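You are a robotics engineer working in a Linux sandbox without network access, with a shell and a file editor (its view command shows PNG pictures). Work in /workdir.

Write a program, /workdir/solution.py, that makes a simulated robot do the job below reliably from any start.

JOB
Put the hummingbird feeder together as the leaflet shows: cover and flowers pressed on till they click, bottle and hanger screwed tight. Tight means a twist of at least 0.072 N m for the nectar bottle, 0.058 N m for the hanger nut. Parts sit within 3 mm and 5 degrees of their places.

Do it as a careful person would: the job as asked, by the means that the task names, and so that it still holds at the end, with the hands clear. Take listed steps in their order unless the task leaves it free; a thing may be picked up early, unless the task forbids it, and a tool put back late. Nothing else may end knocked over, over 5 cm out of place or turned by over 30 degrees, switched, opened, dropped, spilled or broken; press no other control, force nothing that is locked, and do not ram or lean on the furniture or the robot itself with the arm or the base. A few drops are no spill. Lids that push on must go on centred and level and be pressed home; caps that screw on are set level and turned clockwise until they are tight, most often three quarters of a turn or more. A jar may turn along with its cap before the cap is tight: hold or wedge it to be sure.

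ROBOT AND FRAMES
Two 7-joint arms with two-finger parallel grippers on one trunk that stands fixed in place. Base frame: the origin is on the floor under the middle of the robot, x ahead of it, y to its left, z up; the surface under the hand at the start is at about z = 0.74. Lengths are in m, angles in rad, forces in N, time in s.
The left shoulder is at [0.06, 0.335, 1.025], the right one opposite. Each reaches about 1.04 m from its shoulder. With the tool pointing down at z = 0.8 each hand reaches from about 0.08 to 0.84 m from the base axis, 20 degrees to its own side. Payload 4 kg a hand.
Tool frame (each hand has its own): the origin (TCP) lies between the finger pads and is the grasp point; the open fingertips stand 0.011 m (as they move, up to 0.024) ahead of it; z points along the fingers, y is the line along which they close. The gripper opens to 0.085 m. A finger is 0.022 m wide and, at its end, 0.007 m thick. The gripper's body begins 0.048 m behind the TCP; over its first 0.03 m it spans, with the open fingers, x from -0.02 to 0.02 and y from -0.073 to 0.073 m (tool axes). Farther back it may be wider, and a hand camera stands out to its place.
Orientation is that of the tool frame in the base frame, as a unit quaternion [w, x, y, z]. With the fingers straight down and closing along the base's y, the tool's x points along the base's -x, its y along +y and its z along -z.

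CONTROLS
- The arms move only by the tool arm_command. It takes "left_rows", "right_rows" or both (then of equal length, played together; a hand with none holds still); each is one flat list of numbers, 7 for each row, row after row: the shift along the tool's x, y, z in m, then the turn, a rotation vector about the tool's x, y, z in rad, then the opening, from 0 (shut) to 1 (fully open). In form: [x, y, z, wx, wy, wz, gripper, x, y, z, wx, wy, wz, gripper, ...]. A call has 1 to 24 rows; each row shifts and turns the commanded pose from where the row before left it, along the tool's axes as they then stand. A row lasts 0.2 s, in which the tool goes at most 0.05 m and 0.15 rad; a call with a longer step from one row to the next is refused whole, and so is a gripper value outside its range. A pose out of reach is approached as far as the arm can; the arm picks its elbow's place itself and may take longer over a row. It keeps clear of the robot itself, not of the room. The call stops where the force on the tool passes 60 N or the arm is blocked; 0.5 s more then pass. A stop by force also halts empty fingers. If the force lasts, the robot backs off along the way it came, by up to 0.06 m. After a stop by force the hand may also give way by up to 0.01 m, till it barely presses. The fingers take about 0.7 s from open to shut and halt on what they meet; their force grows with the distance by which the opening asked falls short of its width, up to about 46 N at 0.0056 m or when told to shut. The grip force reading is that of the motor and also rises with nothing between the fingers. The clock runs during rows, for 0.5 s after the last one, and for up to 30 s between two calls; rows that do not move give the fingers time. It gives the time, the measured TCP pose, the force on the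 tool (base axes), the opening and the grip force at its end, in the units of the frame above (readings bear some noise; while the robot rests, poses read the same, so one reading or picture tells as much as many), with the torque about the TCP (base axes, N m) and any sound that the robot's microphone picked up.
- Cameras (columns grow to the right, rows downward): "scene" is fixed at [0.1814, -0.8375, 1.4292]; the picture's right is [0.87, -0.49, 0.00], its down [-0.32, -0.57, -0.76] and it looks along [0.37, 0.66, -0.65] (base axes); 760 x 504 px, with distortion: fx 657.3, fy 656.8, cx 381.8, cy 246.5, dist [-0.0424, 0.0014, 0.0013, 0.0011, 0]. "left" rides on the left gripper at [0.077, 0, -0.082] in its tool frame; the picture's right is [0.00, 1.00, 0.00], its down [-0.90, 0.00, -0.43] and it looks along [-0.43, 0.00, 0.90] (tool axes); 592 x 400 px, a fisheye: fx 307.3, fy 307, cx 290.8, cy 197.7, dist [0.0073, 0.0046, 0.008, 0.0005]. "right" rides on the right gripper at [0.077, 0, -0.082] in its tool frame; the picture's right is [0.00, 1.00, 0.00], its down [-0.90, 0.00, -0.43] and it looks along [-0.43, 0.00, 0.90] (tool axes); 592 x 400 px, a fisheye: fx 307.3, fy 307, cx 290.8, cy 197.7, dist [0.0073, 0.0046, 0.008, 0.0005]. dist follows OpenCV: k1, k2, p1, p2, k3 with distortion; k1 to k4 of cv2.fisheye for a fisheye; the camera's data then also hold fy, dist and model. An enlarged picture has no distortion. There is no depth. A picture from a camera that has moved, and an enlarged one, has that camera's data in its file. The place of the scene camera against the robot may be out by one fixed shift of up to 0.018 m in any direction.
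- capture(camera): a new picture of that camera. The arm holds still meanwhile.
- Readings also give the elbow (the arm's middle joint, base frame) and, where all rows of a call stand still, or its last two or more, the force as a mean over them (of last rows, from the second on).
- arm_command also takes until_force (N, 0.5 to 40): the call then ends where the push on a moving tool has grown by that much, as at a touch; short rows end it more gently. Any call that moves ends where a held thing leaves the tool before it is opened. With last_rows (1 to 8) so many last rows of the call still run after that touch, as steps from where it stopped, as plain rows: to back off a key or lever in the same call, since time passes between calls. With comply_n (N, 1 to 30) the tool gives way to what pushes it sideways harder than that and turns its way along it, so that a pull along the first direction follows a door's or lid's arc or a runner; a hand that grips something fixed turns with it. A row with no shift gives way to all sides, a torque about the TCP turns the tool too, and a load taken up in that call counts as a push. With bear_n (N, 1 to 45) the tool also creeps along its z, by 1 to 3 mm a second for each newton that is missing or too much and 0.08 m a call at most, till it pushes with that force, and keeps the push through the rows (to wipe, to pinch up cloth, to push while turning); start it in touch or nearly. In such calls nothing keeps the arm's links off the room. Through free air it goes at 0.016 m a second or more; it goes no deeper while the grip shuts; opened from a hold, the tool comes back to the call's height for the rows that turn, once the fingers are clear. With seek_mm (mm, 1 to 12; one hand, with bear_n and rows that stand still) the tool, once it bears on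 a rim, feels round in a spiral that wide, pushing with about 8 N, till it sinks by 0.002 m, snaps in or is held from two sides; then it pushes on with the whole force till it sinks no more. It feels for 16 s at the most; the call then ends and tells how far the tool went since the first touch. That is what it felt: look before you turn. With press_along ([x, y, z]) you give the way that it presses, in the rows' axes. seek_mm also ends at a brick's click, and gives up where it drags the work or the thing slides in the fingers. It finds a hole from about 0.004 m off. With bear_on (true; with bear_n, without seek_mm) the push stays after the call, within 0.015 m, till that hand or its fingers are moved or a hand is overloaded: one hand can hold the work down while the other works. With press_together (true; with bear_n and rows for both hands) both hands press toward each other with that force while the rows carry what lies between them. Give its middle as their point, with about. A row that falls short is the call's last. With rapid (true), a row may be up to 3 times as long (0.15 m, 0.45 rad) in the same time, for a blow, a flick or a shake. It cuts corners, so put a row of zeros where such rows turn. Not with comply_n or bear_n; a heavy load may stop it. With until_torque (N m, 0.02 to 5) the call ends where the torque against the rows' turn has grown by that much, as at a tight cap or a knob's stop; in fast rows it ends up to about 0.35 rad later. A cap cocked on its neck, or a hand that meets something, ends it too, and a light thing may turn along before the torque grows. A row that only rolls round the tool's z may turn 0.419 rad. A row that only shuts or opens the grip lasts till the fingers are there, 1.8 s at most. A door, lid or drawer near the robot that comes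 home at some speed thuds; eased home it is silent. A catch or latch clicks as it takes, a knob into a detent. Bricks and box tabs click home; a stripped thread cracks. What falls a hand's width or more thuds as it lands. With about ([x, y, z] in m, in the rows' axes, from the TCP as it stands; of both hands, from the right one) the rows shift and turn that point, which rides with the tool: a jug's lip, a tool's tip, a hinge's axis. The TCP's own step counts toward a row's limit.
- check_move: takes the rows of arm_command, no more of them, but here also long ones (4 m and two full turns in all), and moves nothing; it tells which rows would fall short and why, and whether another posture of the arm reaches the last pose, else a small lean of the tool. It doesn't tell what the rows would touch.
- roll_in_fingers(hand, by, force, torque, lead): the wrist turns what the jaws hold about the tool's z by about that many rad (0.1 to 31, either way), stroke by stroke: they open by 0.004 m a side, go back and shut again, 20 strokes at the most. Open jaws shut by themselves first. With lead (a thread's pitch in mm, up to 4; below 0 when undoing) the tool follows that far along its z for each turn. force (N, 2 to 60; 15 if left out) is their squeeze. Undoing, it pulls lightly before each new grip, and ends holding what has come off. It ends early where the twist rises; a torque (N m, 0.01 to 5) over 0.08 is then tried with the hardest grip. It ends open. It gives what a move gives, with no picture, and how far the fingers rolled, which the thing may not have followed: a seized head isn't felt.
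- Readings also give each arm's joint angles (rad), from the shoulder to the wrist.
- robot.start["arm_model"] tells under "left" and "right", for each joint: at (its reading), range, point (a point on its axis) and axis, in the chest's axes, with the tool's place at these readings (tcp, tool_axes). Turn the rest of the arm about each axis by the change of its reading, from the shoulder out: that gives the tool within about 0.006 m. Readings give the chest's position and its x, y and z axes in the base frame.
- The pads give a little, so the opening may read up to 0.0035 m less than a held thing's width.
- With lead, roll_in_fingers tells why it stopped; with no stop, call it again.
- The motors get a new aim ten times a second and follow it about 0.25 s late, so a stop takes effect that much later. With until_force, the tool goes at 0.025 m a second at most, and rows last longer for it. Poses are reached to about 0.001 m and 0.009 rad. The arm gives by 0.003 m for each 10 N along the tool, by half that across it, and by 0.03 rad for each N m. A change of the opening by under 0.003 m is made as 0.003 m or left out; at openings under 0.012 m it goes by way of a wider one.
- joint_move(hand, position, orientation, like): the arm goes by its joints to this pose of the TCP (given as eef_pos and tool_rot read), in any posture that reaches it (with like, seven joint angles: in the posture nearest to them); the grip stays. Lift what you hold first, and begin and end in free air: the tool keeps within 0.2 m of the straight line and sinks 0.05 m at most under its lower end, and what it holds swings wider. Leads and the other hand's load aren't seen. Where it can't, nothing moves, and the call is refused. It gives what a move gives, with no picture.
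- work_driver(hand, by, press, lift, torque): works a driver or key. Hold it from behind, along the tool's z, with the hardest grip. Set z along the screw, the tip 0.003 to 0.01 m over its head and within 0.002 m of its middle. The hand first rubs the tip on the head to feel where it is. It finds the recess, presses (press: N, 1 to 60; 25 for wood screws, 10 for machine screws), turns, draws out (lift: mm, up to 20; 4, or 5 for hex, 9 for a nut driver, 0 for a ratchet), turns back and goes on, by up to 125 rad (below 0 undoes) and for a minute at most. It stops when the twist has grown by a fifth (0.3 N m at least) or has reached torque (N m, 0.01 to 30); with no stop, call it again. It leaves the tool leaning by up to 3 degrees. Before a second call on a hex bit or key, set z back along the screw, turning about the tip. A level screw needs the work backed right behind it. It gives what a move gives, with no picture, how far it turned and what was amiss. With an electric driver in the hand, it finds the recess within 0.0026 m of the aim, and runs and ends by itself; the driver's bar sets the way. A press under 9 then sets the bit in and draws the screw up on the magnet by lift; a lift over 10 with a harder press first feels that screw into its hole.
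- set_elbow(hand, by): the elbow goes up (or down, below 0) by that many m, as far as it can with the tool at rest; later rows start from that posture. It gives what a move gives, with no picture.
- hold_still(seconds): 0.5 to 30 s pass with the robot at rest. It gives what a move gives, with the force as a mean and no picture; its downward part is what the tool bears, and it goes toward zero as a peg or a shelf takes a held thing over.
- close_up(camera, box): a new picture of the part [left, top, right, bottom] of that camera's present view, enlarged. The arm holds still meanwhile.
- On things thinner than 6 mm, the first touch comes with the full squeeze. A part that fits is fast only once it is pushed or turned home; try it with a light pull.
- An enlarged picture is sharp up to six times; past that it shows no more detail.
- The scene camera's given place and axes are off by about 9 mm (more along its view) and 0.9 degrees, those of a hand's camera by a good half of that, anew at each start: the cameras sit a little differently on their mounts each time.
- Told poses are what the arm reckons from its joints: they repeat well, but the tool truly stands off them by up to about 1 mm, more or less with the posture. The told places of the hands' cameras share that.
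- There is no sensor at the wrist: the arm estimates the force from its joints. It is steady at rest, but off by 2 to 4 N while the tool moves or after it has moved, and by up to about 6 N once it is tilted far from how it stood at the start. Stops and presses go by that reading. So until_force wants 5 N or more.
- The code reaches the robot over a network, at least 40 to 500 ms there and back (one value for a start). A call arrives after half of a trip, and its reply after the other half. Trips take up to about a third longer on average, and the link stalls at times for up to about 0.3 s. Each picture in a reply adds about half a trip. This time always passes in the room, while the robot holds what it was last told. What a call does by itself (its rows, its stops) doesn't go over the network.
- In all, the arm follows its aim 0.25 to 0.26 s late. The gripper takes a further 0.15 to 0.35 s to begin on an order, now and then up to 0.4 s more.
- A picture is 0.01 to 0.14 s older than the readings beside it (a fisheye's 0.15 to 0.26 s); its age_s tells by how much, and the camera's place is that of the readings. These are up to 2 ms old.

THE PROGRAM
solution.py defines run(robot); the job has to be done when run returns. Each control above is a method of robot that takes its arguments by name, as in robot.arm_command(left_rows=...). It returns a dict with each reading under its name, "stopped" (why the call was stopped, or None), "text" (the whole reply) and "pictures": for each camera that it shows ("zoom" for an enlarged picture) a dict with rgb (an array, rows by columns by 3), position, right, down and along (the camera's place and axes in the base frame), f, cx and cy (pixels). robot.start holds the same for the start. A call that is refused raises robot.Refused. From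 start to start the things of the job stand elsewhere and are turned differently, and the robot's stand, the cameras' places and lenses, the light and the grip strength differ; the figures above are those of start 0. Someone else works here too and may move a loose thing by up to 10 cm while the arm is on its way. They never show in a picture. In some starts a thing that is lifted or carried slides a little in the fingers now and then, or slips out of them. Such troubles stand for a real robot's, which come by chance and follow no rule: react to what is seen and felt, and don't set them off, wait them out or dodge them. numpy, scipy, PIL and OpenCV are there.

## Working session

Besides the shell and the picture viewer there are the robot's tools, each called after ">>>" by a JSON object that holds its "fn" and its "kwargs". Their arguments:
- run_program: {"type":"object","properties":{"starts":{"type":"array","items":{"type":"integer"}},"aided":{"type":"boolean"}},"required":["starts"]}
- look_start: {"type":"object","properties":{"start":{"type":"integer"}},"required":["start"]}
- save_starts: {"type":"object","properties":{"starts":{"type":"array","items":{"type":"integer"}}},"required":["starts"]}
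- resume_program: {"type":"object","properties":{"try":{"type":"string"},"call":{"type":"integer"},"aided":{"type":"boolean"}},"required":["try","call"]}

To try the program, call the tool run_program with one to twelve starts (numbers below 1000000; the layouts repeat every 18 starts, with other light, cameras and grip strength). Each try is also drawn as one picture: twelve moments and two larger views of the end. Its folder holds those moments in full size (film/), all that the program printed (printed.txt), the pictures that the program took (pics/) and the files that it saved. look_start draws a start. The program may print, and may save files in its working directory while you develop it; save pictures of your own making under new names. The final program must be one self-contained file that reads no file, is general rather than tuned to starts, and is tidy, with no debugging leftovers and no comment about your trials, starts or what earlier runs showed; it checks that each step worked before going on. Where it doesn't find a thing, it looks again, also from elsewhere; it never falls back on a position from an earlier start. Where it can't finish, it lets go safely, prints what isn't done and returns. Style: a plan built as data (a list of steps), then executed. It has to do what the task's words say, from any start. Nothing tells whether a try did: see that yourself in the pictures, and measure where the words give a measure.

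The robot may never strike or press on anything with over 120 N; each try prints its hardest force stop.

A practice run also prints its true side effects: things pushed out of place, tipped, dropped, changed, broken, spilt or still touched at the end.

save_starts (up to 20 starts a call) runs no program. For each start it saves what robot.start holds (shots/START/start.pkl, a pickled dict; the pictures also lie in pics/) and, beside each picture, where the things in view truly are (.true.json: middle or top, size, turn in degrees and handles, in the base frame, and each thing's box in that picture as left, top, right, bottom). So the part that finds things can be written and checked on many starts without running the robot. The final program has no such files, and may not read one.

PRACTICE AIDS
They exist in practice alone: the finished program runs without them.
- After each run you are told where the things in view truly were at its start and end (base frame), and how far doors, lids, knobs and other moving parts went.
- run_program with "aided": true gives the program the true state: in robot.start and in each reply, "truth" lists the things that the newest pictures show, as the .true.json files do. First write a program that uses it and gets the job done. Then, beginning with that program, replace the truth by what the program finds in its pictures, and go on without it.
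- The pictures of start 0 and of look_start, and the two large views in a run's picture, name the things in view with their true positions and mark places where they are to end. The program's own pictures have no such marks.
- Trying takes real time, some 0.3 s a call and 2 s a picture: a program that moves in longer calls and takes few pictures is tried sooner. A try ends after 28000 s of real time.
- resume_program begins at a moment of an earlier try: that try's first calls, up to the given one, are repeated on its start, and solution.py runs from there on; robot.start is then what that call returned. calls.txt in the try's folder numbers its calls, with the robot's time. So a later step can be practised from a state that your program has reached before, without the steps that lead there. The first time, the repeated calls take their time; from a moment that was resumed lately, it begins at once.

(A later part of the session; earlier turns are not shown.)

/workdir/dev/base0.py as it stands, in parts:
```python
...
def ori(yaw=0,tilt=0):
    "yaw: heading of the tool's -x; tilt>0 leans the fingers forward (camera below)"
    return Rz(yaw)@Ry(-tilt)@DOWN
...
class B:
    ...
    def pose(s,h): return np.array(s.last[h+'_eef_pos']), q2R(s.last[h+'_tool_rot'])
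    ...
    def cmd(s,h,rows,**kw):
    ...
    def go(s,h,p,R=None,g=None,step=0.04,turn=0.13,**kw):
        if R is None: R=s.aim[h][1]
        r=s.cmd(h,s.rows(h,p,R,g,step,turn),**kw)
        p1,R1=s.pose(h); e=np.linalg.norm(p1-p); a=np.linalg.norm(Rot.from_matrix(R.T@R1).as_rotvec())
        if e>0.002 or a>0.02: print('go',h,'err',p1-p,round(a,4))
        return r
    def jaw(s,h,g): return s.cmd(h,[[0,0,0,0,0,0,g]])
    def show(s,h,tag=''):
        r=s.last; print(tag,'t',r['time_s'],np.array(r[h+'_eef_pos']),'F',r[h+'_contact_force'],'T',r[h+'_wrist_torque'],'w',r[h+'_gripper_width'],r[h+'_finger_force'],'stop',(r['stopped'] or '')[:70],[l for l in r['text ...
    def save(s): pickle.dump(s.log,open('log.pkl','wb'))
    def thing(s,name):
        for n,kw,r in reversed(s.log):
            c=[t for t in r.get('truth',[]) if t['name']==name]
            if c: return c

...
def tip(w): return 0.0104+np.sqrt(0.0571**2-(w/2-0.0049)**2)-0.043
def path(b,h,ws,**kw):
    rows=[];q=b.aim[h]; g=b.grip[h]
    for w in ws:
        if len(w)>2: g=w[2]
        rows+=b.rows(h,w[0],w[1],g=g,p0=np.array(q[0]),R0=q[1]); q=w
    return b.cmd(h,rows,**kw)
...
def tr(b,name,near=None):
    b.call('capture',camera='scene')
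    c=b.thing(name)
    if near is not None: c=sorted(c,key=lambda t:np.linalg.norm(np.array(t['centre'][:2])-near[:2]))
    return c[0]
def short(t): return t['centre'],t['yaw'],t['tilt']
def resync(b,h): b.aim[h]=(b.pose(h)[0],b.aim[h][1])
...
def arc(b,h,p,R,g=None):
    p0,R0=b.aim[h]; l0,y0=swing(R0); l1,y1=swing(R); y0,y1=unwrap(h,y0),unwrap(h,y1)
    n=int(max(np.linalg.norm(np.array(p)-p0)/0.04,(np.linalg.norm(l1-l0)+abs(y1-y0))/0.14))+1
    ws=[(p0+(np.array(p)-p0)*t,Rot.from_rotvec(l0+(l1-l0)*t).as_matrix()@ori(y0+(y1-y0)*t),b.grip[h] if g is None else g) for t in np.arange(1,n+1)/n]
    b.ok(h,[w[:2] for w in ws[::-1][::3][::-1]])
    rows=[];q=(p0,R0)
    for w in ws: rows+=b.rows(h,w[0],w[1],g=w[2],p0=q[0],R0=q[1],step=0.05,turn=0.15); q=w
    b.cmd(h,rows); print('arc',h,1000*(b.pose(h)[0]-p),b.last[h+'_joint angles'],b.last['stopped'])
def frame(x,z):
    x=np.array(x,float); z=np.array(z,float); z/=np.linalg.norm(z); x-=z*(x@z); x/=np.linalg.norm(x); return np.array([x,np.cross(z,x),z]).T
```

```bash
cd /workdir; ls; ls dev runs; cat dev/base0.py
```

```text
dev
pics
runs
shots
solution.py
start0
dev:
base0.py
cal0.py
h3.py
hough.py
hough2.py
mont.py
showlog.py
v0.py

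runs:
002_start0
003_start0
004_start0
005_start0
006_start0
007_start0
008_start0
009_start0
010_start2
import numpy as np, pickle, time
from scipy.spatial.transform import Rotation as Rot
np.set_printoptions(precision=4, suppress=True, linewidth=160)
DOWN = np.array([[-1.,0,0],[0,1,0],[0,0,-1]])
def Rz(a): return Rot.from_rotvec([0,0,a]).as_matrix()
def Ry(a): return Rot.from_rotvec([0,a,0]).as_matrix()
def Rx(a): return Rot.from_rotvec([a,0,0]).as_matrix()
def q2R(q): return Rot.from_quat([q[1],q[2],q[3],q[0]]).as_matrix()
def R2q(R):
    q=Rot.from_matrix(R).as_quat(); return [q[3],q[0],q[1],q[2]]
def ori(yaw=0,tilt=0):
    "yaw: heading of the tool's -x; tilt>0 leans the fingers forward (camera below)"
    return Rz(yaw)@Ry(-tilt)@DOWN
CAM=np.array([0.077,0,-0.082])
class B:
    def __init__(s,robot):
        s.r=robot; s.last=robot.start; s.grip={h:min(1,robot.start[h+'_gripper_width']/0.085) for h in('left','right')}; s.log=[]; s.truth={}
        s.aim={h:s.pose(h) for h in('left','right')}
        s.note(robot.start,'start',{})
    def note(s,r,name,kw):
        if 'left_eef_pos' in r: s.last=r
        s.log.append((name,kw,{k:v for k,v in r.items() if k!='pictures'}))
        return r
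    def call(s,name,**kw):
        return s.note(getattr(s.r,name)(**kw),name,kw)
    def pose(s,h): return np.array(s.last[h+'_eef_pos']), q2R(s.last[h+'_tool_rot'])
    def rows(s,h,p,R,g=None,step=0.04,turn=0.13,p0=None,R0=None):
        if p0 is None: p0,R0=s.aim[h]
        g=s.grip[h] if g is None else g
        p=np.array(p,float); w=Rot.from_matrix(R0.T@R).as_rotvec()
        n=max(1,int(np.ceil(max(np.linalg.norm(p-p0)/step,np.linalg.norm(w)/turn))))
        out=[];Rc=R0;dR=Rot.from_rotvec(w/n).as_matrix()
        for i in range(n):
            out.append([*(Rc.T@(p-p0)/n),*(w/n),g]); Rc=Rc@dR
        return out
    def cmd(s,h,rows,**kw):
        for i in range(0,len(rows),24):
            r=s.call('arm_command',**{h+'_rows':[float(x) for row in rows[i:i+24] for x in row]},**kw)
            p,R=s.aim[h]
            ab=np.array(kw.get('about',[0,0,0.]))
            for row in rows[i:i+24]:
                c=p+R@(ab+row[:3]); R=R@Rot.from_rotvec(row[3:6]).as_matrix(); p=c-R@ab
            s.aim[h]=(p,R)
            if r['stopped'] or 'bear_n' in kw or 'comply_n' in kw or np.linalg.norm(p-s.pose(h)[0])>0.01: s.aim[h]=s.pose(h)
            if r['stopped']: break
        s.grip[h]=rows[-1][6]
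        return r
    def go(s,h,p,R=None,g=None,step=0.04,turn=0.13,**kw):
        if R is None: R=s.aim[h][1]
        r=s.cmd(h,s.rows(h,p,R,g,step,turn),**kw)
        p1,R1=s.pose(h); e=np.linalg.norm(p1-p); a=np.linalg.norm(Rot.from_matrix(R.T@R1).as_rotvec())
        if e>0.002 or a>0.02: print('go',h,'err',p1-p,round(a,4))
        return r
    def jaw(s,h,g): return s.cmd(h,[[0,0,0,0,0,0,g]])
    def show(s,h,tag=''):
        r=s.last; print(tag,'t',r['time_s'],np.array(r[h+'_eef_pos']),'F',r[h+'_contact_force'],'T',r[h+'_wrist_torque'],'w',r[h+'_gripper_width'],r[h+'_finger_force'],'stop',(r['stopped'] or '')[:70],[l for l in r['text'].split('\n') if not l.startswith(('left_','right_','time_s','chest','left joints','right joints','stopped in'))])
    def save(s): pickle.dump(s.log,open('log.pkl','wb'))
    def thing(s,name):
        for n,kw,r in reversed(s.log):
            c=[t for t in r.get('truth',[]) if t['name']==name]
            if c: return c

    def ok(s,h,poses):
        p0,R0=s.aim[h]; rows=[]
        for p,R in poses:
            rows+=[*(R0.T@(np.array(p)-p0)),*Rot.from_matrix(R0.T@R).as_rotvec(),s.grip[h]]; p0,R0=np.array(p),R
        t=s.call('check_move',**{h+'_rows':[float(x) for x in rows]})['text']
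        if 'every row' not in t: print('   ',t)
        return 'every row' in t
    def zoom(s,h,X,rad,tag=''):
        p,R=s.pose(h); c=p+R@CAM
        A=R@np.array([[0,-0.9026,-0.4305],[1,0,0],[0,-0.4305,0.9026]])
        v=A.T@(np.array(X)-c); d=np.linalg.norm(v); th=np.arccos(v[2]/d); u=v[:2]/max(1e-9,np.linalg.norm(v[:2]))*th*307+[291,198]
        k=max(rad/d*307,45)
        box=[max(0,u[0]-k),max(0,u[1]-k),min(592,u[0]+k),min(400,u[1]+k)]
        r=s.call('close_up',camera=h,box=[int(x) for x in box])
        s.pics=getattr(s,'pics',[]); s.pics.append((tag,h,r['pictures']['zoom'],s.last)); return r
    def savepics(s): pickle.dump(s.pics,open('pics.pkl','wb'))
def lookpose(X,d,yaw,elev,off=0.0):
    "camera at distance d, seeing X at angle elev from the vertical, off = angle above the optical axis"
    R=ori(yaw,elev+off-np.radians(25.5))
    c=np.array(X)+Rz(yaw)@np.array([-np.sin(elev),0,np.cos(elev)])*d
    return c-R@CAM,R
def tip(w): return 0.0104+np.sqrt(0.0571**2-(w/2-0.0049)**2)-0.043
def path(b,h,ws,**kw):
    rows=[];q=b.aim[h]; g=b.grip[h]
    for w in ws:
        if len(w)>2: g=w[2]
        rows+=b.rows(h,w[0],w[1],g=g,p0=np.array(q[0]),R0=q[1]); q=w
    return b.cmd(h,rows,**kw)
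def fine(b,h,p,R,n=2,tol=0.0003):
    for i in range(n):
        p0,R0=b.pose(h); e=np.array(p)-p0
        if np.linalg.norm(e)<tol: break
        b.cmd(h,[[*(R0.T@e),0,0,0,b.grip[h]]])
    print('  fine',1000*(b.pose(h)[0]-p))
def tr(b,name,near=None):
    b.call('capture',camera='scene')
    c=b.thing(name)
    if near is not None: c=sorted(c,key=lambda t:np.linalg.norm(np.array(t['centre'][:2])-near[:2]))
    return c[0]
def short(t): return t['centre'],t['yaw'],t['tilt']
def resync(b,h): b.aim[h]=(b.pose(h)[0],b.aim[h][1])
def swing(R):
    "R = turn(lean) Rz(yaw) DOWN"
    z=R[:,2]; ax=np.cross([0,0,-1],z); s=np.linalg.norm(ax); lean=ax/max(s,1e-9)*np.arctan2(s,-z[2])
    Y=Rot.from_rotvec(-lean).as_matrix()@R@DOWN
    return lean,np.arctan2(Y[1,0],Y[0,0])
def unwrap(h,yaw):
    c=np.radians(115)*(1 if h=='left' else -1); return (yaw-c+np.pi)%(2*np.pi)-np.pi+c
def arc(b,h,p,R,g=None):
    p0,R0=b.aim[h]; l0,y0=swing(R0); l1,y1=swing(R); y0,y1=unwrap(h,y0),unwrap(h,y1)
    n=int(max(np.linalg.norm(np.array(p)-p0)/0.04,(np.linalg.norm(l1-l0)+abs(y1-y0))/0.14))+1
    ws=[(p0+(np.array(p)-p0)*t,Rot.from_rotvec(l0+(l1-l0)*t).as_matrix()@ori(y0+(y1-y0)*t),b.grip[h] if g is None else g) for t in np.arange(1,n+1)/n]
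    b.ok(h,[w[:2] for w in ws[::-1][::3][::-1]])
    rows=[];q=(p0,R0)
    for w in ws: rows+=b.rows(h,w[0],w[1],g=w[2],p0=q[0],R0=q[1],step=0.05,turn=0.15); q=w
    b.cmd(h,rows); print('arc',h,1000*(b.pose(h)[0]-p),b.last[h+'_joint angles'],b.last['stopped'])
def frame(x,z):
    x=np.array(x,float); z=np.array(z,float); z/=np.linalg.norm(z); x-=z*(x@z); x/=np.linalg.norm(x); return np.array([x,np.cross(z,x),z]).T
```

```bash
cd /workdir; cat dev/v0.py; cat dev/cal0.py
```

```text
import numpy as np, cv2
from scipy.spatial.transform import Rotation
from scipy.ndimage import map_coordinates, gaussian_filter1d
np.set_printoptions(precision=4, suppress=True, linewidth=160)
def turn(v): return Rotation.from_rotvec(v).as_matrix()
class View:
    def __init__(s,pic,mount=np.zeros(6),white=(0.15,-0.26)):
        s.pic=pic; s.rgb=pic['rgb'].astype(np.float32); s.white=white
        s.set(mount)
    def set(s,m):
        A=np.array([s.pic['right'],s.pic['down'],s.pic['along']]).T
        s.origin=np.array(s.pic['position'])+A@m[:3]; s.axes=A@turn(m[3:])
    def project(s,P):
        q=(P-s.origin)@s.axes
        return q[...,:2]/q[...,2:]*s.pic['f']+[s.pic['cx'],s.pic['cy']]
    def sample(s,px):
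        return cv2.remap(s.rgb,px[...,0].astype(np.float32),px[...,1].astype(np.float32),cv2.INTER_LINEAR,borderMode=cv2.BORDER_REPLICATE)
def lathe(profile,n=64,step=6.):
    pts=[]
    for a,b in zip(profile[:-1],profile[1:]):
        k=max(1,int(abs(b[1]-a[1])/step)); pts+=[np.add(a,np.subtract(b,a)*i/k) for i in range(k)]
    r,z=np.array(pts+[profile[-1]]).T/1000
    a=np.arange(n+1)*2*np.pi/n
    return np.stack([r[:,None]*np.cos(a),r[:,None]*np.sin(a),z[:,None]+0*a],-1)
def colour(rgb,kind,white):
    L=np.log(rgb+8); u=L[...,0]-L[...,1]-white[0]; v=L[...,2]-L[...,1]-white[1]
    if kind=='red': return (u>0.45)&(v>-0.35)
    if kind=='green': return (u<-0.25)&(v<0.1)
    if kind=='yellow': return (v<-0.4)&(u<0.45)&(u>-0.2)
    if kind=='white': return (v>0.1)&(u<-0.04)
    if kind=='bottle': return colour(rgb,'red',white)|colour(rgb,'yellow',white)|((u<-0.1)&(v>0.03))
def outline(view,grids,p,R):
    "index form: returns list of (grid no, i0,j0,i1,j1), normals"
    h,w=view.rgb.shape[:2]; mask=np.zeros((h,w),np.uint8); out=[]
    for g,G in enumerate(grids):
        px=view.project(G@R.T+p)
        quad=np.stack([px[:-1,:-1],px[:-1,1:],px[1:,1:],px[1:,:-1]],2)
        d1,d2=quad[:,:,2]-quad[:,:,0],quad[:,:,3]-quad[:,:,1]
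        front=(d1[...,0]*d2[...,1]-d1[...,1]*d2[...,0])<0
        for q in np.round(np.clip(quad,-2000,2000).reshape(-1,4,2)*16).astype(np.int32): cv2.fillConvexPoly(mask,q,1,shift=4)
        mid=quad.mean(2)
        fr=np.vstack([front[-1:],front])
        i,j=np.nonzero(fr[:-1]!=fr[1:]); out.append((np.stack([0*i+g,i,j,i,j+1],1),px[i,j],px[i,j+1],mid[i,j]))
        i,j=np.nonzero(front!=np.roll(front,1,1)); out.append((np.stack([0*i+g,i,j,i+1,j],1),px[i,j],px[i+1,j],mid[i,j]))
    idx,a,b,m=(np.concatenate(x) for x in zip(*out))
    t=b-a; l=np.linalg.norm(t,axis=1); n=np.stack([t[:,1],-t[:,0]],1)/np.maximum(l,1e-9)[:,None]
    c=(a+b)/2; n*=np.sign(np.sum((c-m)*n,1))[:,None]
    o=np.round(c+2.2*n).astype(int)
    ok=(l>0.5)&(o[:,0]>3)&(o[:,0]<w-4)&(o[:,1]>3)&(o[:,1]<h-4)
    ok[ok]=mask[o[ok,1],o[ok,0]]==0
    return idx[ok],n[ok]
def points(grids,idx):
    P=np.zeros((len(idx),3))
    for g,G in enumerate(grids):
        k=idx[:,0]==g; I=idx[k]; P[k]=(G[I[:,1],I[:,2]]+G[I[:,3],I[:,4]])/2
    return P
def search(view,c,n,kind,reach):
    t=np.arange(-reach-4,reach+4.01,0.5)
    prof=view.sample(c[:,None]+n[:,None]*t[None,:,None])
    g=np.linalg.norm(gaussian_filter1d(prof,1.6,axis=1,order=1),axis=2)
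    ins=colour(prof,kind,view.white)
    gate=np.zeros_like(g); gate[:,6:-6]=ins[:,:-12]&~ins[:,12:]&(prof[:,12:].max(2)>45)
    k=np.argmax(g*gate*np.exp(-0.5*(t/reach)**2),1); r=np.arange(len(c)); ok=gate[r,k]>0; k=np.clip(k,1,len(t)-2)
    a,b,d=g[r,k-1],g[r,k],g[r,k+1]
    return t[k]+np.clip(0.25*(a-d)/np.minimum(a-2*b+d,-1e-6),-0.5,0.5),ok
def fit(model,x0,sig,reaches=(40,20,10,5,3,3)):
    "model(x) -> list of (view, mount, grids, p, R, kind)"
    from scipy.optimize import least_squares
    x=np.array(x0,float); x0=x.copy(); sig=np.array(sig,float)
    for reach in reaches:
        obs=[]
        for v,m,grids,p,R,kind in model(x):
            v.set(m); idx,n=outline(v,grids,p,R); c=v.project(points(grids,idx)@R.T+p)
            t,ok=search(v,c,n,kind,reach); obs.append((idx[ok],n[ok],(c+n*t[:,None])[ok]))
        def res(y,parts=False):
            out=[]
            for (v,m,grids,p,R,kind),(idx,n,e) in zip(model(x0+y*sig),obs):
                v.set(m); out.append(np.sum((v.project(points(grids,idx)@R.T+p)-e)*n,1))
            return out if parts else np.concatenate(out+[y*0.5])
        s=least_squares(res,(x-x0)/sig,loss='soft_l1',f_scale=max(0.4,reach/8),diff_step=None,max_nfev=12); x=x0+s.x*sig
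    return x,[(len(r),round(float(np.median(r)),2),round(float(np.median(abs(r))),2)) for r in res(s.x,True)]
def draw(v,m,grids,p,R,kind):
    v.set(m); idx,n=outline(v,grids,p,R); im=v.pic['rgb'].copy()
    for c in v.project(points(grids,idx)@R.T+p): cv2.circle(im,tuple(np.round(c*16).astype(int)),24,(0,255,255),-1,shift=4)
    return im
import sys; sys.path.insert(0,'dev')
from v0 import *
import pickle
P=pickle.load(open('runs/004_start0/pics.pkl','rb')); V=[View(p[2]) for p in P]; I=np.eye(3)
def basin(d): return [lathe([(0,0),(d[0],0),(d[0],d[1]),(d[2],d[1]),(d[2],d[3]),(0,d[3])],step=100)]
def mod(x): return [(V[i],x[:6],basin(x[9:13]),x[6:9],I,'red') for i in range(5)]+[(V[i],x[:6],[lathe([(0,0),(x[15],0),(x[15],x[16]),(0,x[16])],step=100)],np.array([x[13],x[14],x[8]]),I,'red') for i in (11,12)]
x,r=fit(mod,[0]*6+[0.565,-0.093,0.74,66,4,60,28,0.36,0.14,22,20],[0.005]*3+[0.01]*3+[0.003,0.003,0.0003,0.3,2,2,0.3,0.003,0.003,0.3,0.3])
print(x,r); np.save('/tmp/ml.npy',x[:6])
def cover(d): return [lathe([(0,d[0]),(d[1],d[0]),(d[1],d[2]),(25,d[2]),(25,32),(0,32)],step=100)]
def mod(x): return [(V[i],x[:6],cover(x[9:12]),x[6:9],I,'red') for i in range(22,27)]+[(V[i],x[:6],[lathe([(0,0),(x[14],0),(x[14],x[15]),(11,22),(11,34),(0,34)],step=100)],np.array([x[12],x[13],x[8]]),I,'green') for i in (28,29)]
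x,r=fit(mod,[0]*6+[0.59,-0.272,0.74,3,63.5,12,0.555,-0.487,56,3],[0.005]*3+[0.01]*3+[0.003,0.003,0.0003,3,0.5,3,0.003,0.003,0.3,1])
print(x,r); np.save('/tmp/mr.npy',x[:6])
```

```bash
cd /workdir; cat solution.py | tail -n +115; ls runs/009_start0; tail -30 runs/009_start0/calls.txt; cat runs/009_start0/printed.txt | tail -50; ls runs/009_start0/*.py runs/007_start0/*.py
```

```text
    b.ok(h,[w[:2] for w in ws[::-1][::3][::-1]])
    rows=[];q=(p0,R0)
    for w in ws: rows+=b.rows(h,w[0],w[1],g=w[2],p0=q[0],R0=q[1],step=0.05,turn=0.15); q=w
    b.cmd(h,rows); print('arc',h,1000*(b.pose(h)[0]-p),b.last[h+'_joint angles'],b.last['stopped'])
def frame(x,z):
    x=np.array(x,float); z=np.array(z,float); z/=np.linalg.norm(z); x-=z*(x@z); x/=np.linalg.norm(x); return np.array([x,np.cross(z,x),z]).T
def run(robot):
    b=B(robot); D=np.radians; G=lambda w:w/0.085
    h='left'; R=ori(0)
    for w,z in ((0.034,0.001),(0.032,0.001),(0.030,0.001),(0.028,0.001),(0.026,0.001),(0.031,0.003)):
        s=tr(b,'bottle seal')
        g=np.array([*s['centre'][:2],0.74+z+tip(w)])
        path(b,h,[(g+[0,0,0.02],R,G(0.05))]); b.jaw(h,G(0.05)); b.go(h,g,step=0.007)
        b.jaw(h,G(w)); out=[w,z,b.last['left_gripper_width'],b.last['left_finger_force']]
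        b.go(h,g+[0,0,0.02])
        for i in range(5):
            s=tr(b,'bottle seal'); out.append((round(1000*(b.pose(h)[0][2]-tip(w)-s['centre'][2]),1),s['tilt'],b.last['left_finger_force']))
            if i%2: b.call('hold_still',seconds=5)
            else: path(b,h,[(g+[0,0.12,0.04],R),(g+[0,0,0.02],R)]*2)
        print(str(out).replace('np.float64',''))
        b.go(h,g+[0,0,0.002],step=0.007); b.jaw(h,G(0.05)); b.go(h,g+[0,0,0.02])
    b.save()
calls.txt
film
film.png
log.pkl
pics
pics.pkl
printed.txt
solution.py
204 268.9 s arm_command
205 270.5 s arm_command
206 271.9 s arm_command
207 272.0 s check_move
208 276.2 s arm_command
209 276.4 s capture
210 276.6 s check_move
211 278.5 s arm_command
212 281.4 s arm_command
213 281.5 s capture
214 283.2 s arm_command
215 283.4 s capture
216 285.1 s arm_command
217 285.2 s capture
218 287.0 s arm_command
219 287.1 s capture
220 288.9 s arm_command
221 289.1 s capture
222 290.8 s arm_command
223 290.9 s capture
224 292.6 s arm_command
225 292.8 s capture
226 294.5 s arm_command
227 294.6 s capture
228 296.4 s arm_command
229 296.5 s capture
230 298.2 s arm_command
231 298.4 s capture
232 300.1 s arm_command
233 300.2 s capture
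([0.444, -0.014, 0.744], 16.0, 0)
go left err [-0.0011  0.0007 -0.0016] 0.0035
seal grip 0.034 t 222.9 [ 0.443  -0.0133  0.764 ] F [0.1, -0.5, 1.4] T [0.05, 0.0, 0.09] w 0.0344 0.5 stop  []
seal grip 0.03 t 224.3 [ 0.4431 -0.0138  0.7647] F [-0.2, -0.7, 2.9] T [-0.1, -0.02, 0.0] w 0.028 3.5 stop  []
seal grip 0.026 t 225.8 [ 0.4435 -0.0129  0.7642] F [-0.1, -1.0, 2.7] T [-0.02, 0.04, -0.01] w 0.026 4.6 stop  []
seal grip 0.022 t 227.9 [ 0.4437 -0.0136  0.7643] F [0.0, -0.1, 0.6] T [-0.1, 0.08, -0.03] w 0.022 13.1 stop stopped in row 1 (left hand): the held thing left the tool; the comman []
([0.445, -0.014, 0.802], 15.0, 2)
touch t 240.2 [ 0.5667 -0.089   0.8185] F [1.2, -0.7, -0.3] T [0.01, 0.26, -0.04] w 0.0204 0.1 stop  []
[-0.7     1.     -1.2683] ([0.445, 0.016, 0.744], -15.0, 180)
 t 241.8 [ 0.5667 -0.0887  0.8183] F [1.0, -0.5, 0.1] T [-0.01, 0.24, -0.03] w 0.0464 0.2 stop  []
go left err [0.0013 0.0003 0.0018] 0.0045
([0.445, 0.016, 0.744], -15.0, 180)
arc right [-0.2  0.   0.6] [-0.902, 0.45, -1.424, 1.676, 0.456, 1.408, 2.559] None
arc left [0.9679 0.2041 0.9   ] [-0.063, 0.286, 0.021, 2.203, -0.017, 0.651, 0.342] None
go left err [0.0021 0.0001 0.0011] 0.0039
go left err [0.0013 0.0001 0.0016] 0.0033
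arc left [ 1.5 -0.6  0.7] [-1.101, 2.108, -1.258, 2.391, -0.295, -0.253, 2.47] None
arc right [-0.4    -0.1     0.3431] [0.405, 0.794, -1.082, 1.052, 0.681, 1.63, 2.265] None
arc left [ 1.4 -0.2  1.6] [-0.761, 0.311, -0.874, 1.946, 0.278, 1.012, 1.852] None
arc right [0.1    0.     0.1431] [-0.023, 0.909, -1.122, 1.162, 0.796, 1.503, 2.714] None
go right err [ 0.0001 -0.0006  0.0164] 0.008
touch t 281.4 [ 0.5661 -0.0886  0.927 ] F [1.6, 2.0, -0.1] T [-0.29, 0.25, 0.09] w 0.0248 46.0 stop stopped in row 11 (right hand): the force on the tool changed by as mu []
[ 0.1    -0.6    -3.5569] ([0.568, -0.086, 0.87], 121.0, 0)
calls 43
turn t 283.2 [ 0.5664 -0.0861  0.9268] F [0.8, 1.7, 6.1] T [0.05, 0.08, -0.02] w 0.0248 45.7 stop  []
([0.569, -0.085, 0.87], 92.0, 0) ([0.569, -0.085, 0.777], -96.0, 0) ([0.569, -0.085, 0.754], 108.0, 0) ([0.445, 0.016, 0.744], -15.0, 180)
turn t 285.1 [ 0.5665 -0.0853  0.9264] F [3.1, 2.3, 7.2] T [0.14, 0.07, 0.04] w 0.0248 45.8 stop  []
([0.569, -0.086, 0.869], 63.0, 0) ([0.569, -0.086, 0.777], -96.0, 0) ([0.569, -0.086, 0.754], 108.0, 0) ([0.445, 0.016, 0.744], -15.0, 180)
turn t 287.0 [ 0.567  -0.0856  0.9262] F [1.8, 3.1, 7.6] T [-0.27, 0.18, -0.03] w 0.0248 45.6 stop  []
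([0.568, -0.088, 0.869], 35.0, 0) ([0.568, -0.088, 0.777], -97.0, 0) ([0.568, -0.088, 0.754], 107.0, 0) ([0.445, 0.016, 0.744], -15.0, 180)
turn t 288.9 [ 0.5677 -0.0862  0.9259] F [2.2, 3.9, 7.8] T [-0.31, -0.22, -0.05] w 0.0248 45.8 stop  []
([0.567, -0.089, 0.869], 6.0, 0) ([0.567, -0.089, 0.777], -98.0, 0) ([0.567, -0.089, 0.754], 107.0, 0) ([0.445, 0.016, 0.744], -15.0, 180)
turn t 290.8 [ 0.5683 -0.0872  0.9255] F [3.4, 1.1, 6.7] T [-0.14, -0.03, -0.04] w 0.0248 45.9 stop  []
([0.566, -0.09, 0.869], -22.0, 0) ([0.566, -0.09, 0.777], -99.0, 0) ([0.566, -0.09, 0.754], 106.0, 0) ([0.445, 0.016, 0.744], -15.0, 180)
turn t 292.6 [ 0.5688 -0.0882  0.9252] F [1.9, 0.0, 8.0] T [-0.26, -0.1, -0.16] w 0.0248 45.6 stop  []
([0.565, -0.09, 0.868], -51.0, 0) ([0.565, -0.09, 0.777], -99.0, 0) ([0.565, -0.09, 0.754], 106.0, 0) ([0.445, 0.016, 0.744], -15.0, 180)
turn t 294.5 [ 0.5681 -0.0889  0.9251] F [2.9, -0.6, 9.2] T [-0.23, 0.3, -0.11] w 0.0248 45.7 stop  []
([0.563, -0.089, 0.868], -80.0, 0) ([0.563, -0.089, 0.777], -99.0, 0) ([0.563, -0.089, 0.754], 106.0, 0) ([0.445, 0.016, 0.744], -15.0, 180)
turn t 296.4 [ 0.5673 -0.0882  0.9248] F [2.2, 1.6, 6.7] T [-0.61, 0.26, 0.09] w 0.0248 45.7 stop  []
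([0.563, -0.087, 0.868], -109.0, 0) ([0.563, -0.087, 0.777], -99.0, 0) ([0.563, -0.087, 0.754], 106.0, 0) ([0.445, 0.016, 0.744], -15.0, 180)
turn t 298.2 [ 0.5668 -0.0884  0.9245] F [2.1, -1.8, 6.9] T [-0.15, 0.33, -0.09] w 0.0248 45.6 stop  []
([0.563, -0.085, 0.867], -137.0, 0) ([0.563, -0.085, 0.777], -98.0, 0) ([0.563, -0.085, 0.754], 106.0, 0) ([0.445, 0.016, 0.744], -15.0, 180)
turn t 300.1 [ 0.5663 -0.0884  0.9241] F [0.2, -0.8, 7.8] T [-0.21, 0.29, -0.14] w 0.0248 45.8 stop  []
([0.564, -0.084, 0.867], -166.0, 0) ([0.564, -0.084, 0.777], -99.0, 0) ([0.564, -0.084, 0.754], 106.0, 0) ([0.445, 0.016, 0.744], -15.0, 180)
runs/007_start0/solution.py
runs/009_start0/solution.py
```

View /workdir/start0/pics/000_scene.png

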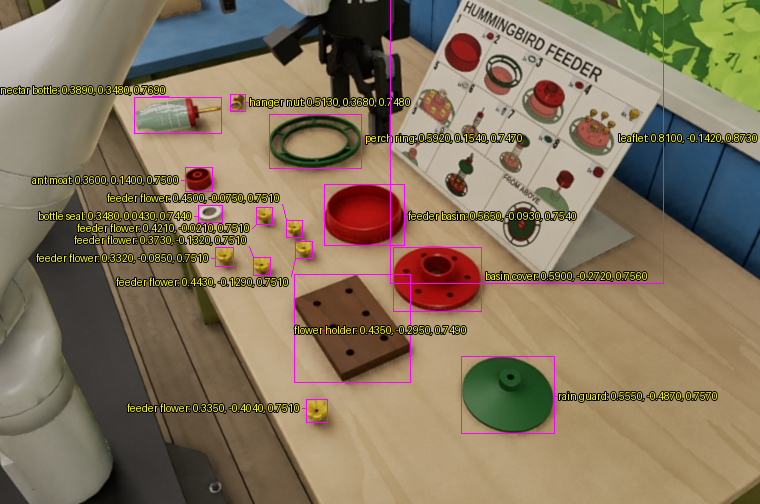

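```bash
cd /workdir; tail -n +120 runs/007_start0/solution.py; echo ------; tail -n +120 runs/009_start0/solution.py; sed -n 168,214p runs/009_start0/calls.txt | tr '\n' ';'; cat dev/showlog.py dev/mont.py
```

```text
        if k==3:
            b.cmd(h,[[0,0,0,0,0,0,0]]*4,bear_n=25,seek_mm=4); b.show(h,'seek'); print(1000*(t-b.pose(h)[0]))
        for f in (8,14,22,35):
            if 'snap' in b.last['text'] or 'click' in b.last['text']: break
            b.cmd(h,[[0,0,0,0,0,0,0]]*6,bear_n=f); b.show(h,f'bear {f}'); print(1000*(t-b.pose(h)[0]))
        b.jaw(h,G(0.032)); b.show(h,'open'); b.go(h,b.pose(h)[0]+[0,0,0.05]); resync(b,h); print(short(tr(b,'feeder flower',t)),short(b.thing('basin cover')[0]))
    b.go(h,[0.5,-0.3,0.95],ori(0))
    h='left'; R=ori(0); resync(b,h)
    g=np.array([0.3475,0.0432,0.7435+tip(0.038)])
    path(b,h,[(g+[0,0,0.07],R,G(0.05)),(g+[0,0,0.02],R)]); b.go(h,g,step=0.007); b.jaw(h,G(0.036)); b.show(h,'seal grip'); b.jaw(h,G(0.032)); b.show(h,'seal grip')
    b.go(h,g+[0,0,0.08]); print(short(tr(b,'bottle seal'))); b.zoom(h,g+[0,0,0.058],0.032,'seal in hand')
    t=np.array(b.thing('basin cover')[0]['centre']); t[2]=0.7925+tip(0.038)
    path(b,h,[(t+[0,0,0.04],R),(t+[0,0,0.008],R)]); b.go(h,t-[0,0,0.002],step=0.003,until_force=6); b.show(h,'touch'); print(1000*(t-b.pose(h)[0]),short(tr(b,'bottle seal')))
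    b.jaw(h,G(0.046)); b.show(h); b.go(h,t+[0,0,0.08]); print(short(tr(b,'bottle seal'))); b.zoom(h,t-[0,0,0.03],0.07,'seal in')
    b.go(h,[0.45,0.3,0.95],g=1)
    b.save(); b.savepics()
------
    x=np.array(x,float); z=np.array(z,float); z/=np.linalg.norm(z); x-=z*(x@z); x/=np.linalg.norm(x); return np.array([x,np.cross(z,x),z]).T
def run(robot):
    b=B(robot); D=np.radians; G=lambda w:w/0.085
    b.grip={'left':1,'right':0.4}
    h='left'; R=ori(0)
    s=tr(b,'bottle seal'); print(short(s))
    g=np.array([*s['centre'][:2],0.7425+tip(0.038)])
    path(b,h,[(g+[0,0,0.07],R,G(0.05)),(g+[0,0,0.02],R)]); b.go(h,g,step=0.007)
    for w in (0.034,0.03,0.026,0.022):
        b.jaw(h,G(w)); b.show(h,f'seal grip {w}'); b.zoom(h,g-[0,0,0.022],0.032,'seal in hand')
        if b.last['left_finger_force']>6: break
    b.go(h,g+[0,0,0.08]); print(short(tr(b,'bottle seal'))); b.zoom(h,g+[0,0,0.058],0.032,'seal in hand')
    t=np.array(b.thing('basin cover')[0]['centre']); t[2]=0.7945+tip(0.038)
    path(b,h,[(t+[0,0,0.04],R),(t+[0,0,0.008],R)]); b.go(h,t,step=0.003,until_force=6); b.show(h,'touch'); print(1000*(t-b.pose(h)[0]),short(tr(b,'bottle seal')))
    b.jaw(h,G(0.046)); b.show(h); b.go(h,t+[0,0,0.08]); print(short(tr(b,'bottle seal')))
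    arc(b,'right',[0.42,-0.3,1.05],ori(0),0.45)
    ax=np.array([np.cos(D(-14.1)),np.sin(D(-14.1)),0]); g=np.array([0.3088,0.3675,0.7685])+0.062*ax; R=frame(ax,[0,0,-1])
    arc(b,h,g+[0,0,0.1],R,G(0.078)); b.go(h,g,step=0.02); b.jaw(h,0); b.go(h,g+[0,0,0.11])
    H=np.array([0.42,0.08,0.88])
    arc(b,h,H,frame([0,0,1],[0.4,-0.92,0]))
    h='right'; R=ori(D(23)); g=H+[0,0,-0.062+0.1135+tip(0.024)]
    arc(b,h,g+[0,0,0.08],R,G(0.04))
    b.go(h,g,step=0.01,until_force=6); b.jaw(h,0)
    b.jaw('left',1)
    p,R=b.aim['left']; b.go('left',p-R[:,2]*0.12)
    arc(b,'left',[0.4,0.35,0.95],ori(D(60)))
    t=np.array(tr(b,'basin cover')['centre']); t[2]=0.793+0.1135+tip(0.024)
    arc(b,h,t+[0,0,0.03],ori(D(30)))
    b.go(h,t-[0,0,0.02],step=0.004,until_force=6); b.show(h,'touch'); print(1000*(b.pose(h)[0]-t),short(tr(b,'nectar bottle')))
    print('calls',len(b.log)-1)
    for i in range(10):
        b.cmd(h,[[0,0,0,0,0,0.1,0]]*5,bear_n=8); b.show(h,'turn'); print(short(tr(b,'nectar bottle')),short(b.thing('basin cover')[0]),short(b.thing('feeder basin')[0]),short(b.thing('bottle seal')[0]))
    b.save(); b.savepics()
168 211.8 s capture;169 212.1 s close_up;170 217.4 s arm_command;171 217.5 s capture;172 220.4 s arm_command;173 221.7 s arm_command;174 222.9 s arm_command;175 223.0 s close_up;176 224.3 s arm_command;177 224.5 s close_up;178 225.8 s arm_command;179 225.9 s close_up;180 227.9 s arm_command;181 228.1 s close_up;182 229.6 s arm_command;183 229.8 s capture;184 229.9 s close_up;185 230.9 s arm_command;186 236.3 s arm_command;187 240.2 s arm_command;188 240.3 s capture;189 241.8 s arm_command;190 243.1 s arm_command;191 243.2 s capture;192 243.5 s check_move;193 244.9 s arm_command;194 245.0 s check_move;195 249.9 s arm_command;196 251.5 s arm_command;197 253.7 s arm_command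;198 254.9 s arm_command;199 255.0 s check_move;200 259.3 s arm_command;201 259.6 s check_move;202 263.0 s arm_command;203 267.6 s arm_command;204 268.9 s arm_command;205 270.5 s arm_command;206 271.9 s arm_command;207 272.0 s check_move;208 276.2 s arm_command;209 276.4 s capture;210 276.6 s check_move;211 278.5 s arm_command;212 281.4 s arm_command;213 281.5 s capture;214 283.2 s arm_command;import pickle,sys,numpy as np
np.set_printoptions(precision=4, suppress=True, linewidth=200)
L=pickle.load(open(sys.argv[1]+'/log.pkl','rb'))
for i in range(int(sys.argv[2]),min(len(L),int(sys.argv[3]))):
    n,kw,r=L[i]
    if 'time_s' not in r: continue
    h='left' if 'left_rows' in kw or kw.get('hand')=='left' else 'right'
    rows=np.array(kw.get(h+'_rows',[0]*7)).reshape(-1,7)
    print(i,n[:5],h[0],len(rows),(1000*rows[:,:3].sum(0)).round(1),rows[:,3:6].sum(0).round(3),round(rows[-1,6],2),{k:v for k,v in kw.items() if 'rows' not in k},'->',np.array(r[h+'_eef_pos']),r[h+'_tool_rot'],r[h+'_contact_force'],r[h+'_gripper_width'])
import sys
from PIL import Image, ImageDraw
def mont(files,out,cols=3,size=400):
    rows=(len(files)+cols-1)//cols
    im=Image.new('RGB',(cols*size,rows*size))
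    for i,f in enumerate(files):
        a=Image.open(f).convert('RGB'); s=size/max(a.size); a=a.resize((int(a.size[0]*s),int(a.size[1]*s)),Image.LANCZOS)
        ImageDraw.Draw(a).text((3,3),f.split('/')[-1][:-4],fill=(0,255,255))
        im.paste(a,((i%cols)*size,(i//cols)*size))
    im.save(out)
if __name__=='__main__':
    mont(sys.argv[4:],sys.argv[1],int(sys.argv[2]),int(sys.argv[3]))
```

```bash
cd /workdir; cat dev/base0.py > solution.py; cat >> solution.py <<'E'
def run(robot):
    b=B(robot); D=np.radians; G=lambda w:w/0.085
    b.grip={'left':1,'right':0.4}
    h='left'; R=ori(0)
    s=tr(b,'bottle seal'); print(short(s))
    g=np.array([*s['centre'][:2],0.7405+tip(0.029)])
    path(b,h,[(g+[0,0,0.07],R,G(0.05)),(g+[0,0,0.02],R)]); b.go(h,g,step=0.007)
    b.jaw(h,G(0.029)); b.show(h,'seal grip')
    b.go(h,g+[0,0,0.08]); print(short(tr(b,'bottle seal')))
    t=np.array(b.thing('basin cover')[0]['centre']); t[2]=0.7935+tip(0.038)
    path(b,h,[(t+[0,0,0.04],R),(t+[0,0,0.008],R)]); b.go(h,t,step=0.003,until_force=6); b.show(h,'touch'); print(1000*(t-b.pose(h)[0]),short(tr(b,'bottle seal')))
    b.jaw(h,G(0.046)); b.show(h); b.go(h,t+[0,0,0.08]); print(short(tr(b,'bottle seal')))
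    arc(b,'right',[0.42,-0.3,1.05],ori(0),0.45)
    ax=np.array([np.cos(D(-14.1)),np.sin(D(-14.1)),0]); g=np.array([0.3088,0.3675,0.7685])+0.062*ax; R=frame(ax,[0,0,-1])
    arc(b,h,g+[0,0,0.1],R,G(0.078)); b.go(h,g,step=0.02); b.jaw(h,0); b.go(h,g+[0,0,0.11])
    H=np.array([0.42,0.08,0.88])
    arc(b,h,H,frame([0,0,1],[0.4,-0.92,0]))
    c=np.array(tr(b,'nectar bottle')['centre']); print('bottle',short(tr(b,'nectar bottle')))
    h='right'; R=ori(D(23)); g=c+[0,0,-0.082+0.1135+tip(0.024)]
    arc(b,h,g+[0,0,0.08],R,G(0.04))
    b.go(h,g,step=0.01,until_force=6); b.jaw(h,0)
    b.jaw('left',1)
    p,R=b.aim['left']; b.go('left',p-R[:,2]*0.12)
    print('bottle',short(tr(b,'nectar bottle')),b.pose(h)[0])
    arc(b,'left',[0.4,0.35,0.95],ori(D(60)))
    t=np.array(tr(b,'basin cover')['centre']); t[2]=0.793+0.1135+tip(0.024)
    arc(b,h,t+[0,0,0.03],ori(D(50)))
    print('bottle',short(tr(b,'nectar bottle')),b.pose(h)[0])
    b.go(h,t-[0,0,0.02],step=0.004,until_force=6); b.show(h,'touch'); print(1000*(b.pose(h)[0]-t),short(tr(b,'nectar bottle')))
    print('calls',len(b.log)-1)
    def st(): print(short(tr(b,'nectar bottle')),short(b.thing('basin cover')[0]),short(b.thing('feeder basin')[0]),short(b.thing('bottle seal')[0]))
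    for k in range(3):
        for i in range(5):
            b.cmd(h,[[0,0,0,0,0,0.1,0]]*10,bear_n=8,until_torque=0.1); b.show(h,'turn'); st()
            if b.last['stopped']: print(b.last['stopped']); break
        if b.last['stopped']: break
        b.jaw(h,G(0.034)); resync(b,h); b.cmd(h,[[0,0,0,0,0,-5/14,G(0.034)]]*14); b.jaw(h,0); b.show(h,'regrip'); st()
    print('calls',len(b.log)-1)
    print(b.thing('nectar bottle'))
    b.save()
E
```

```text
(no output)
```

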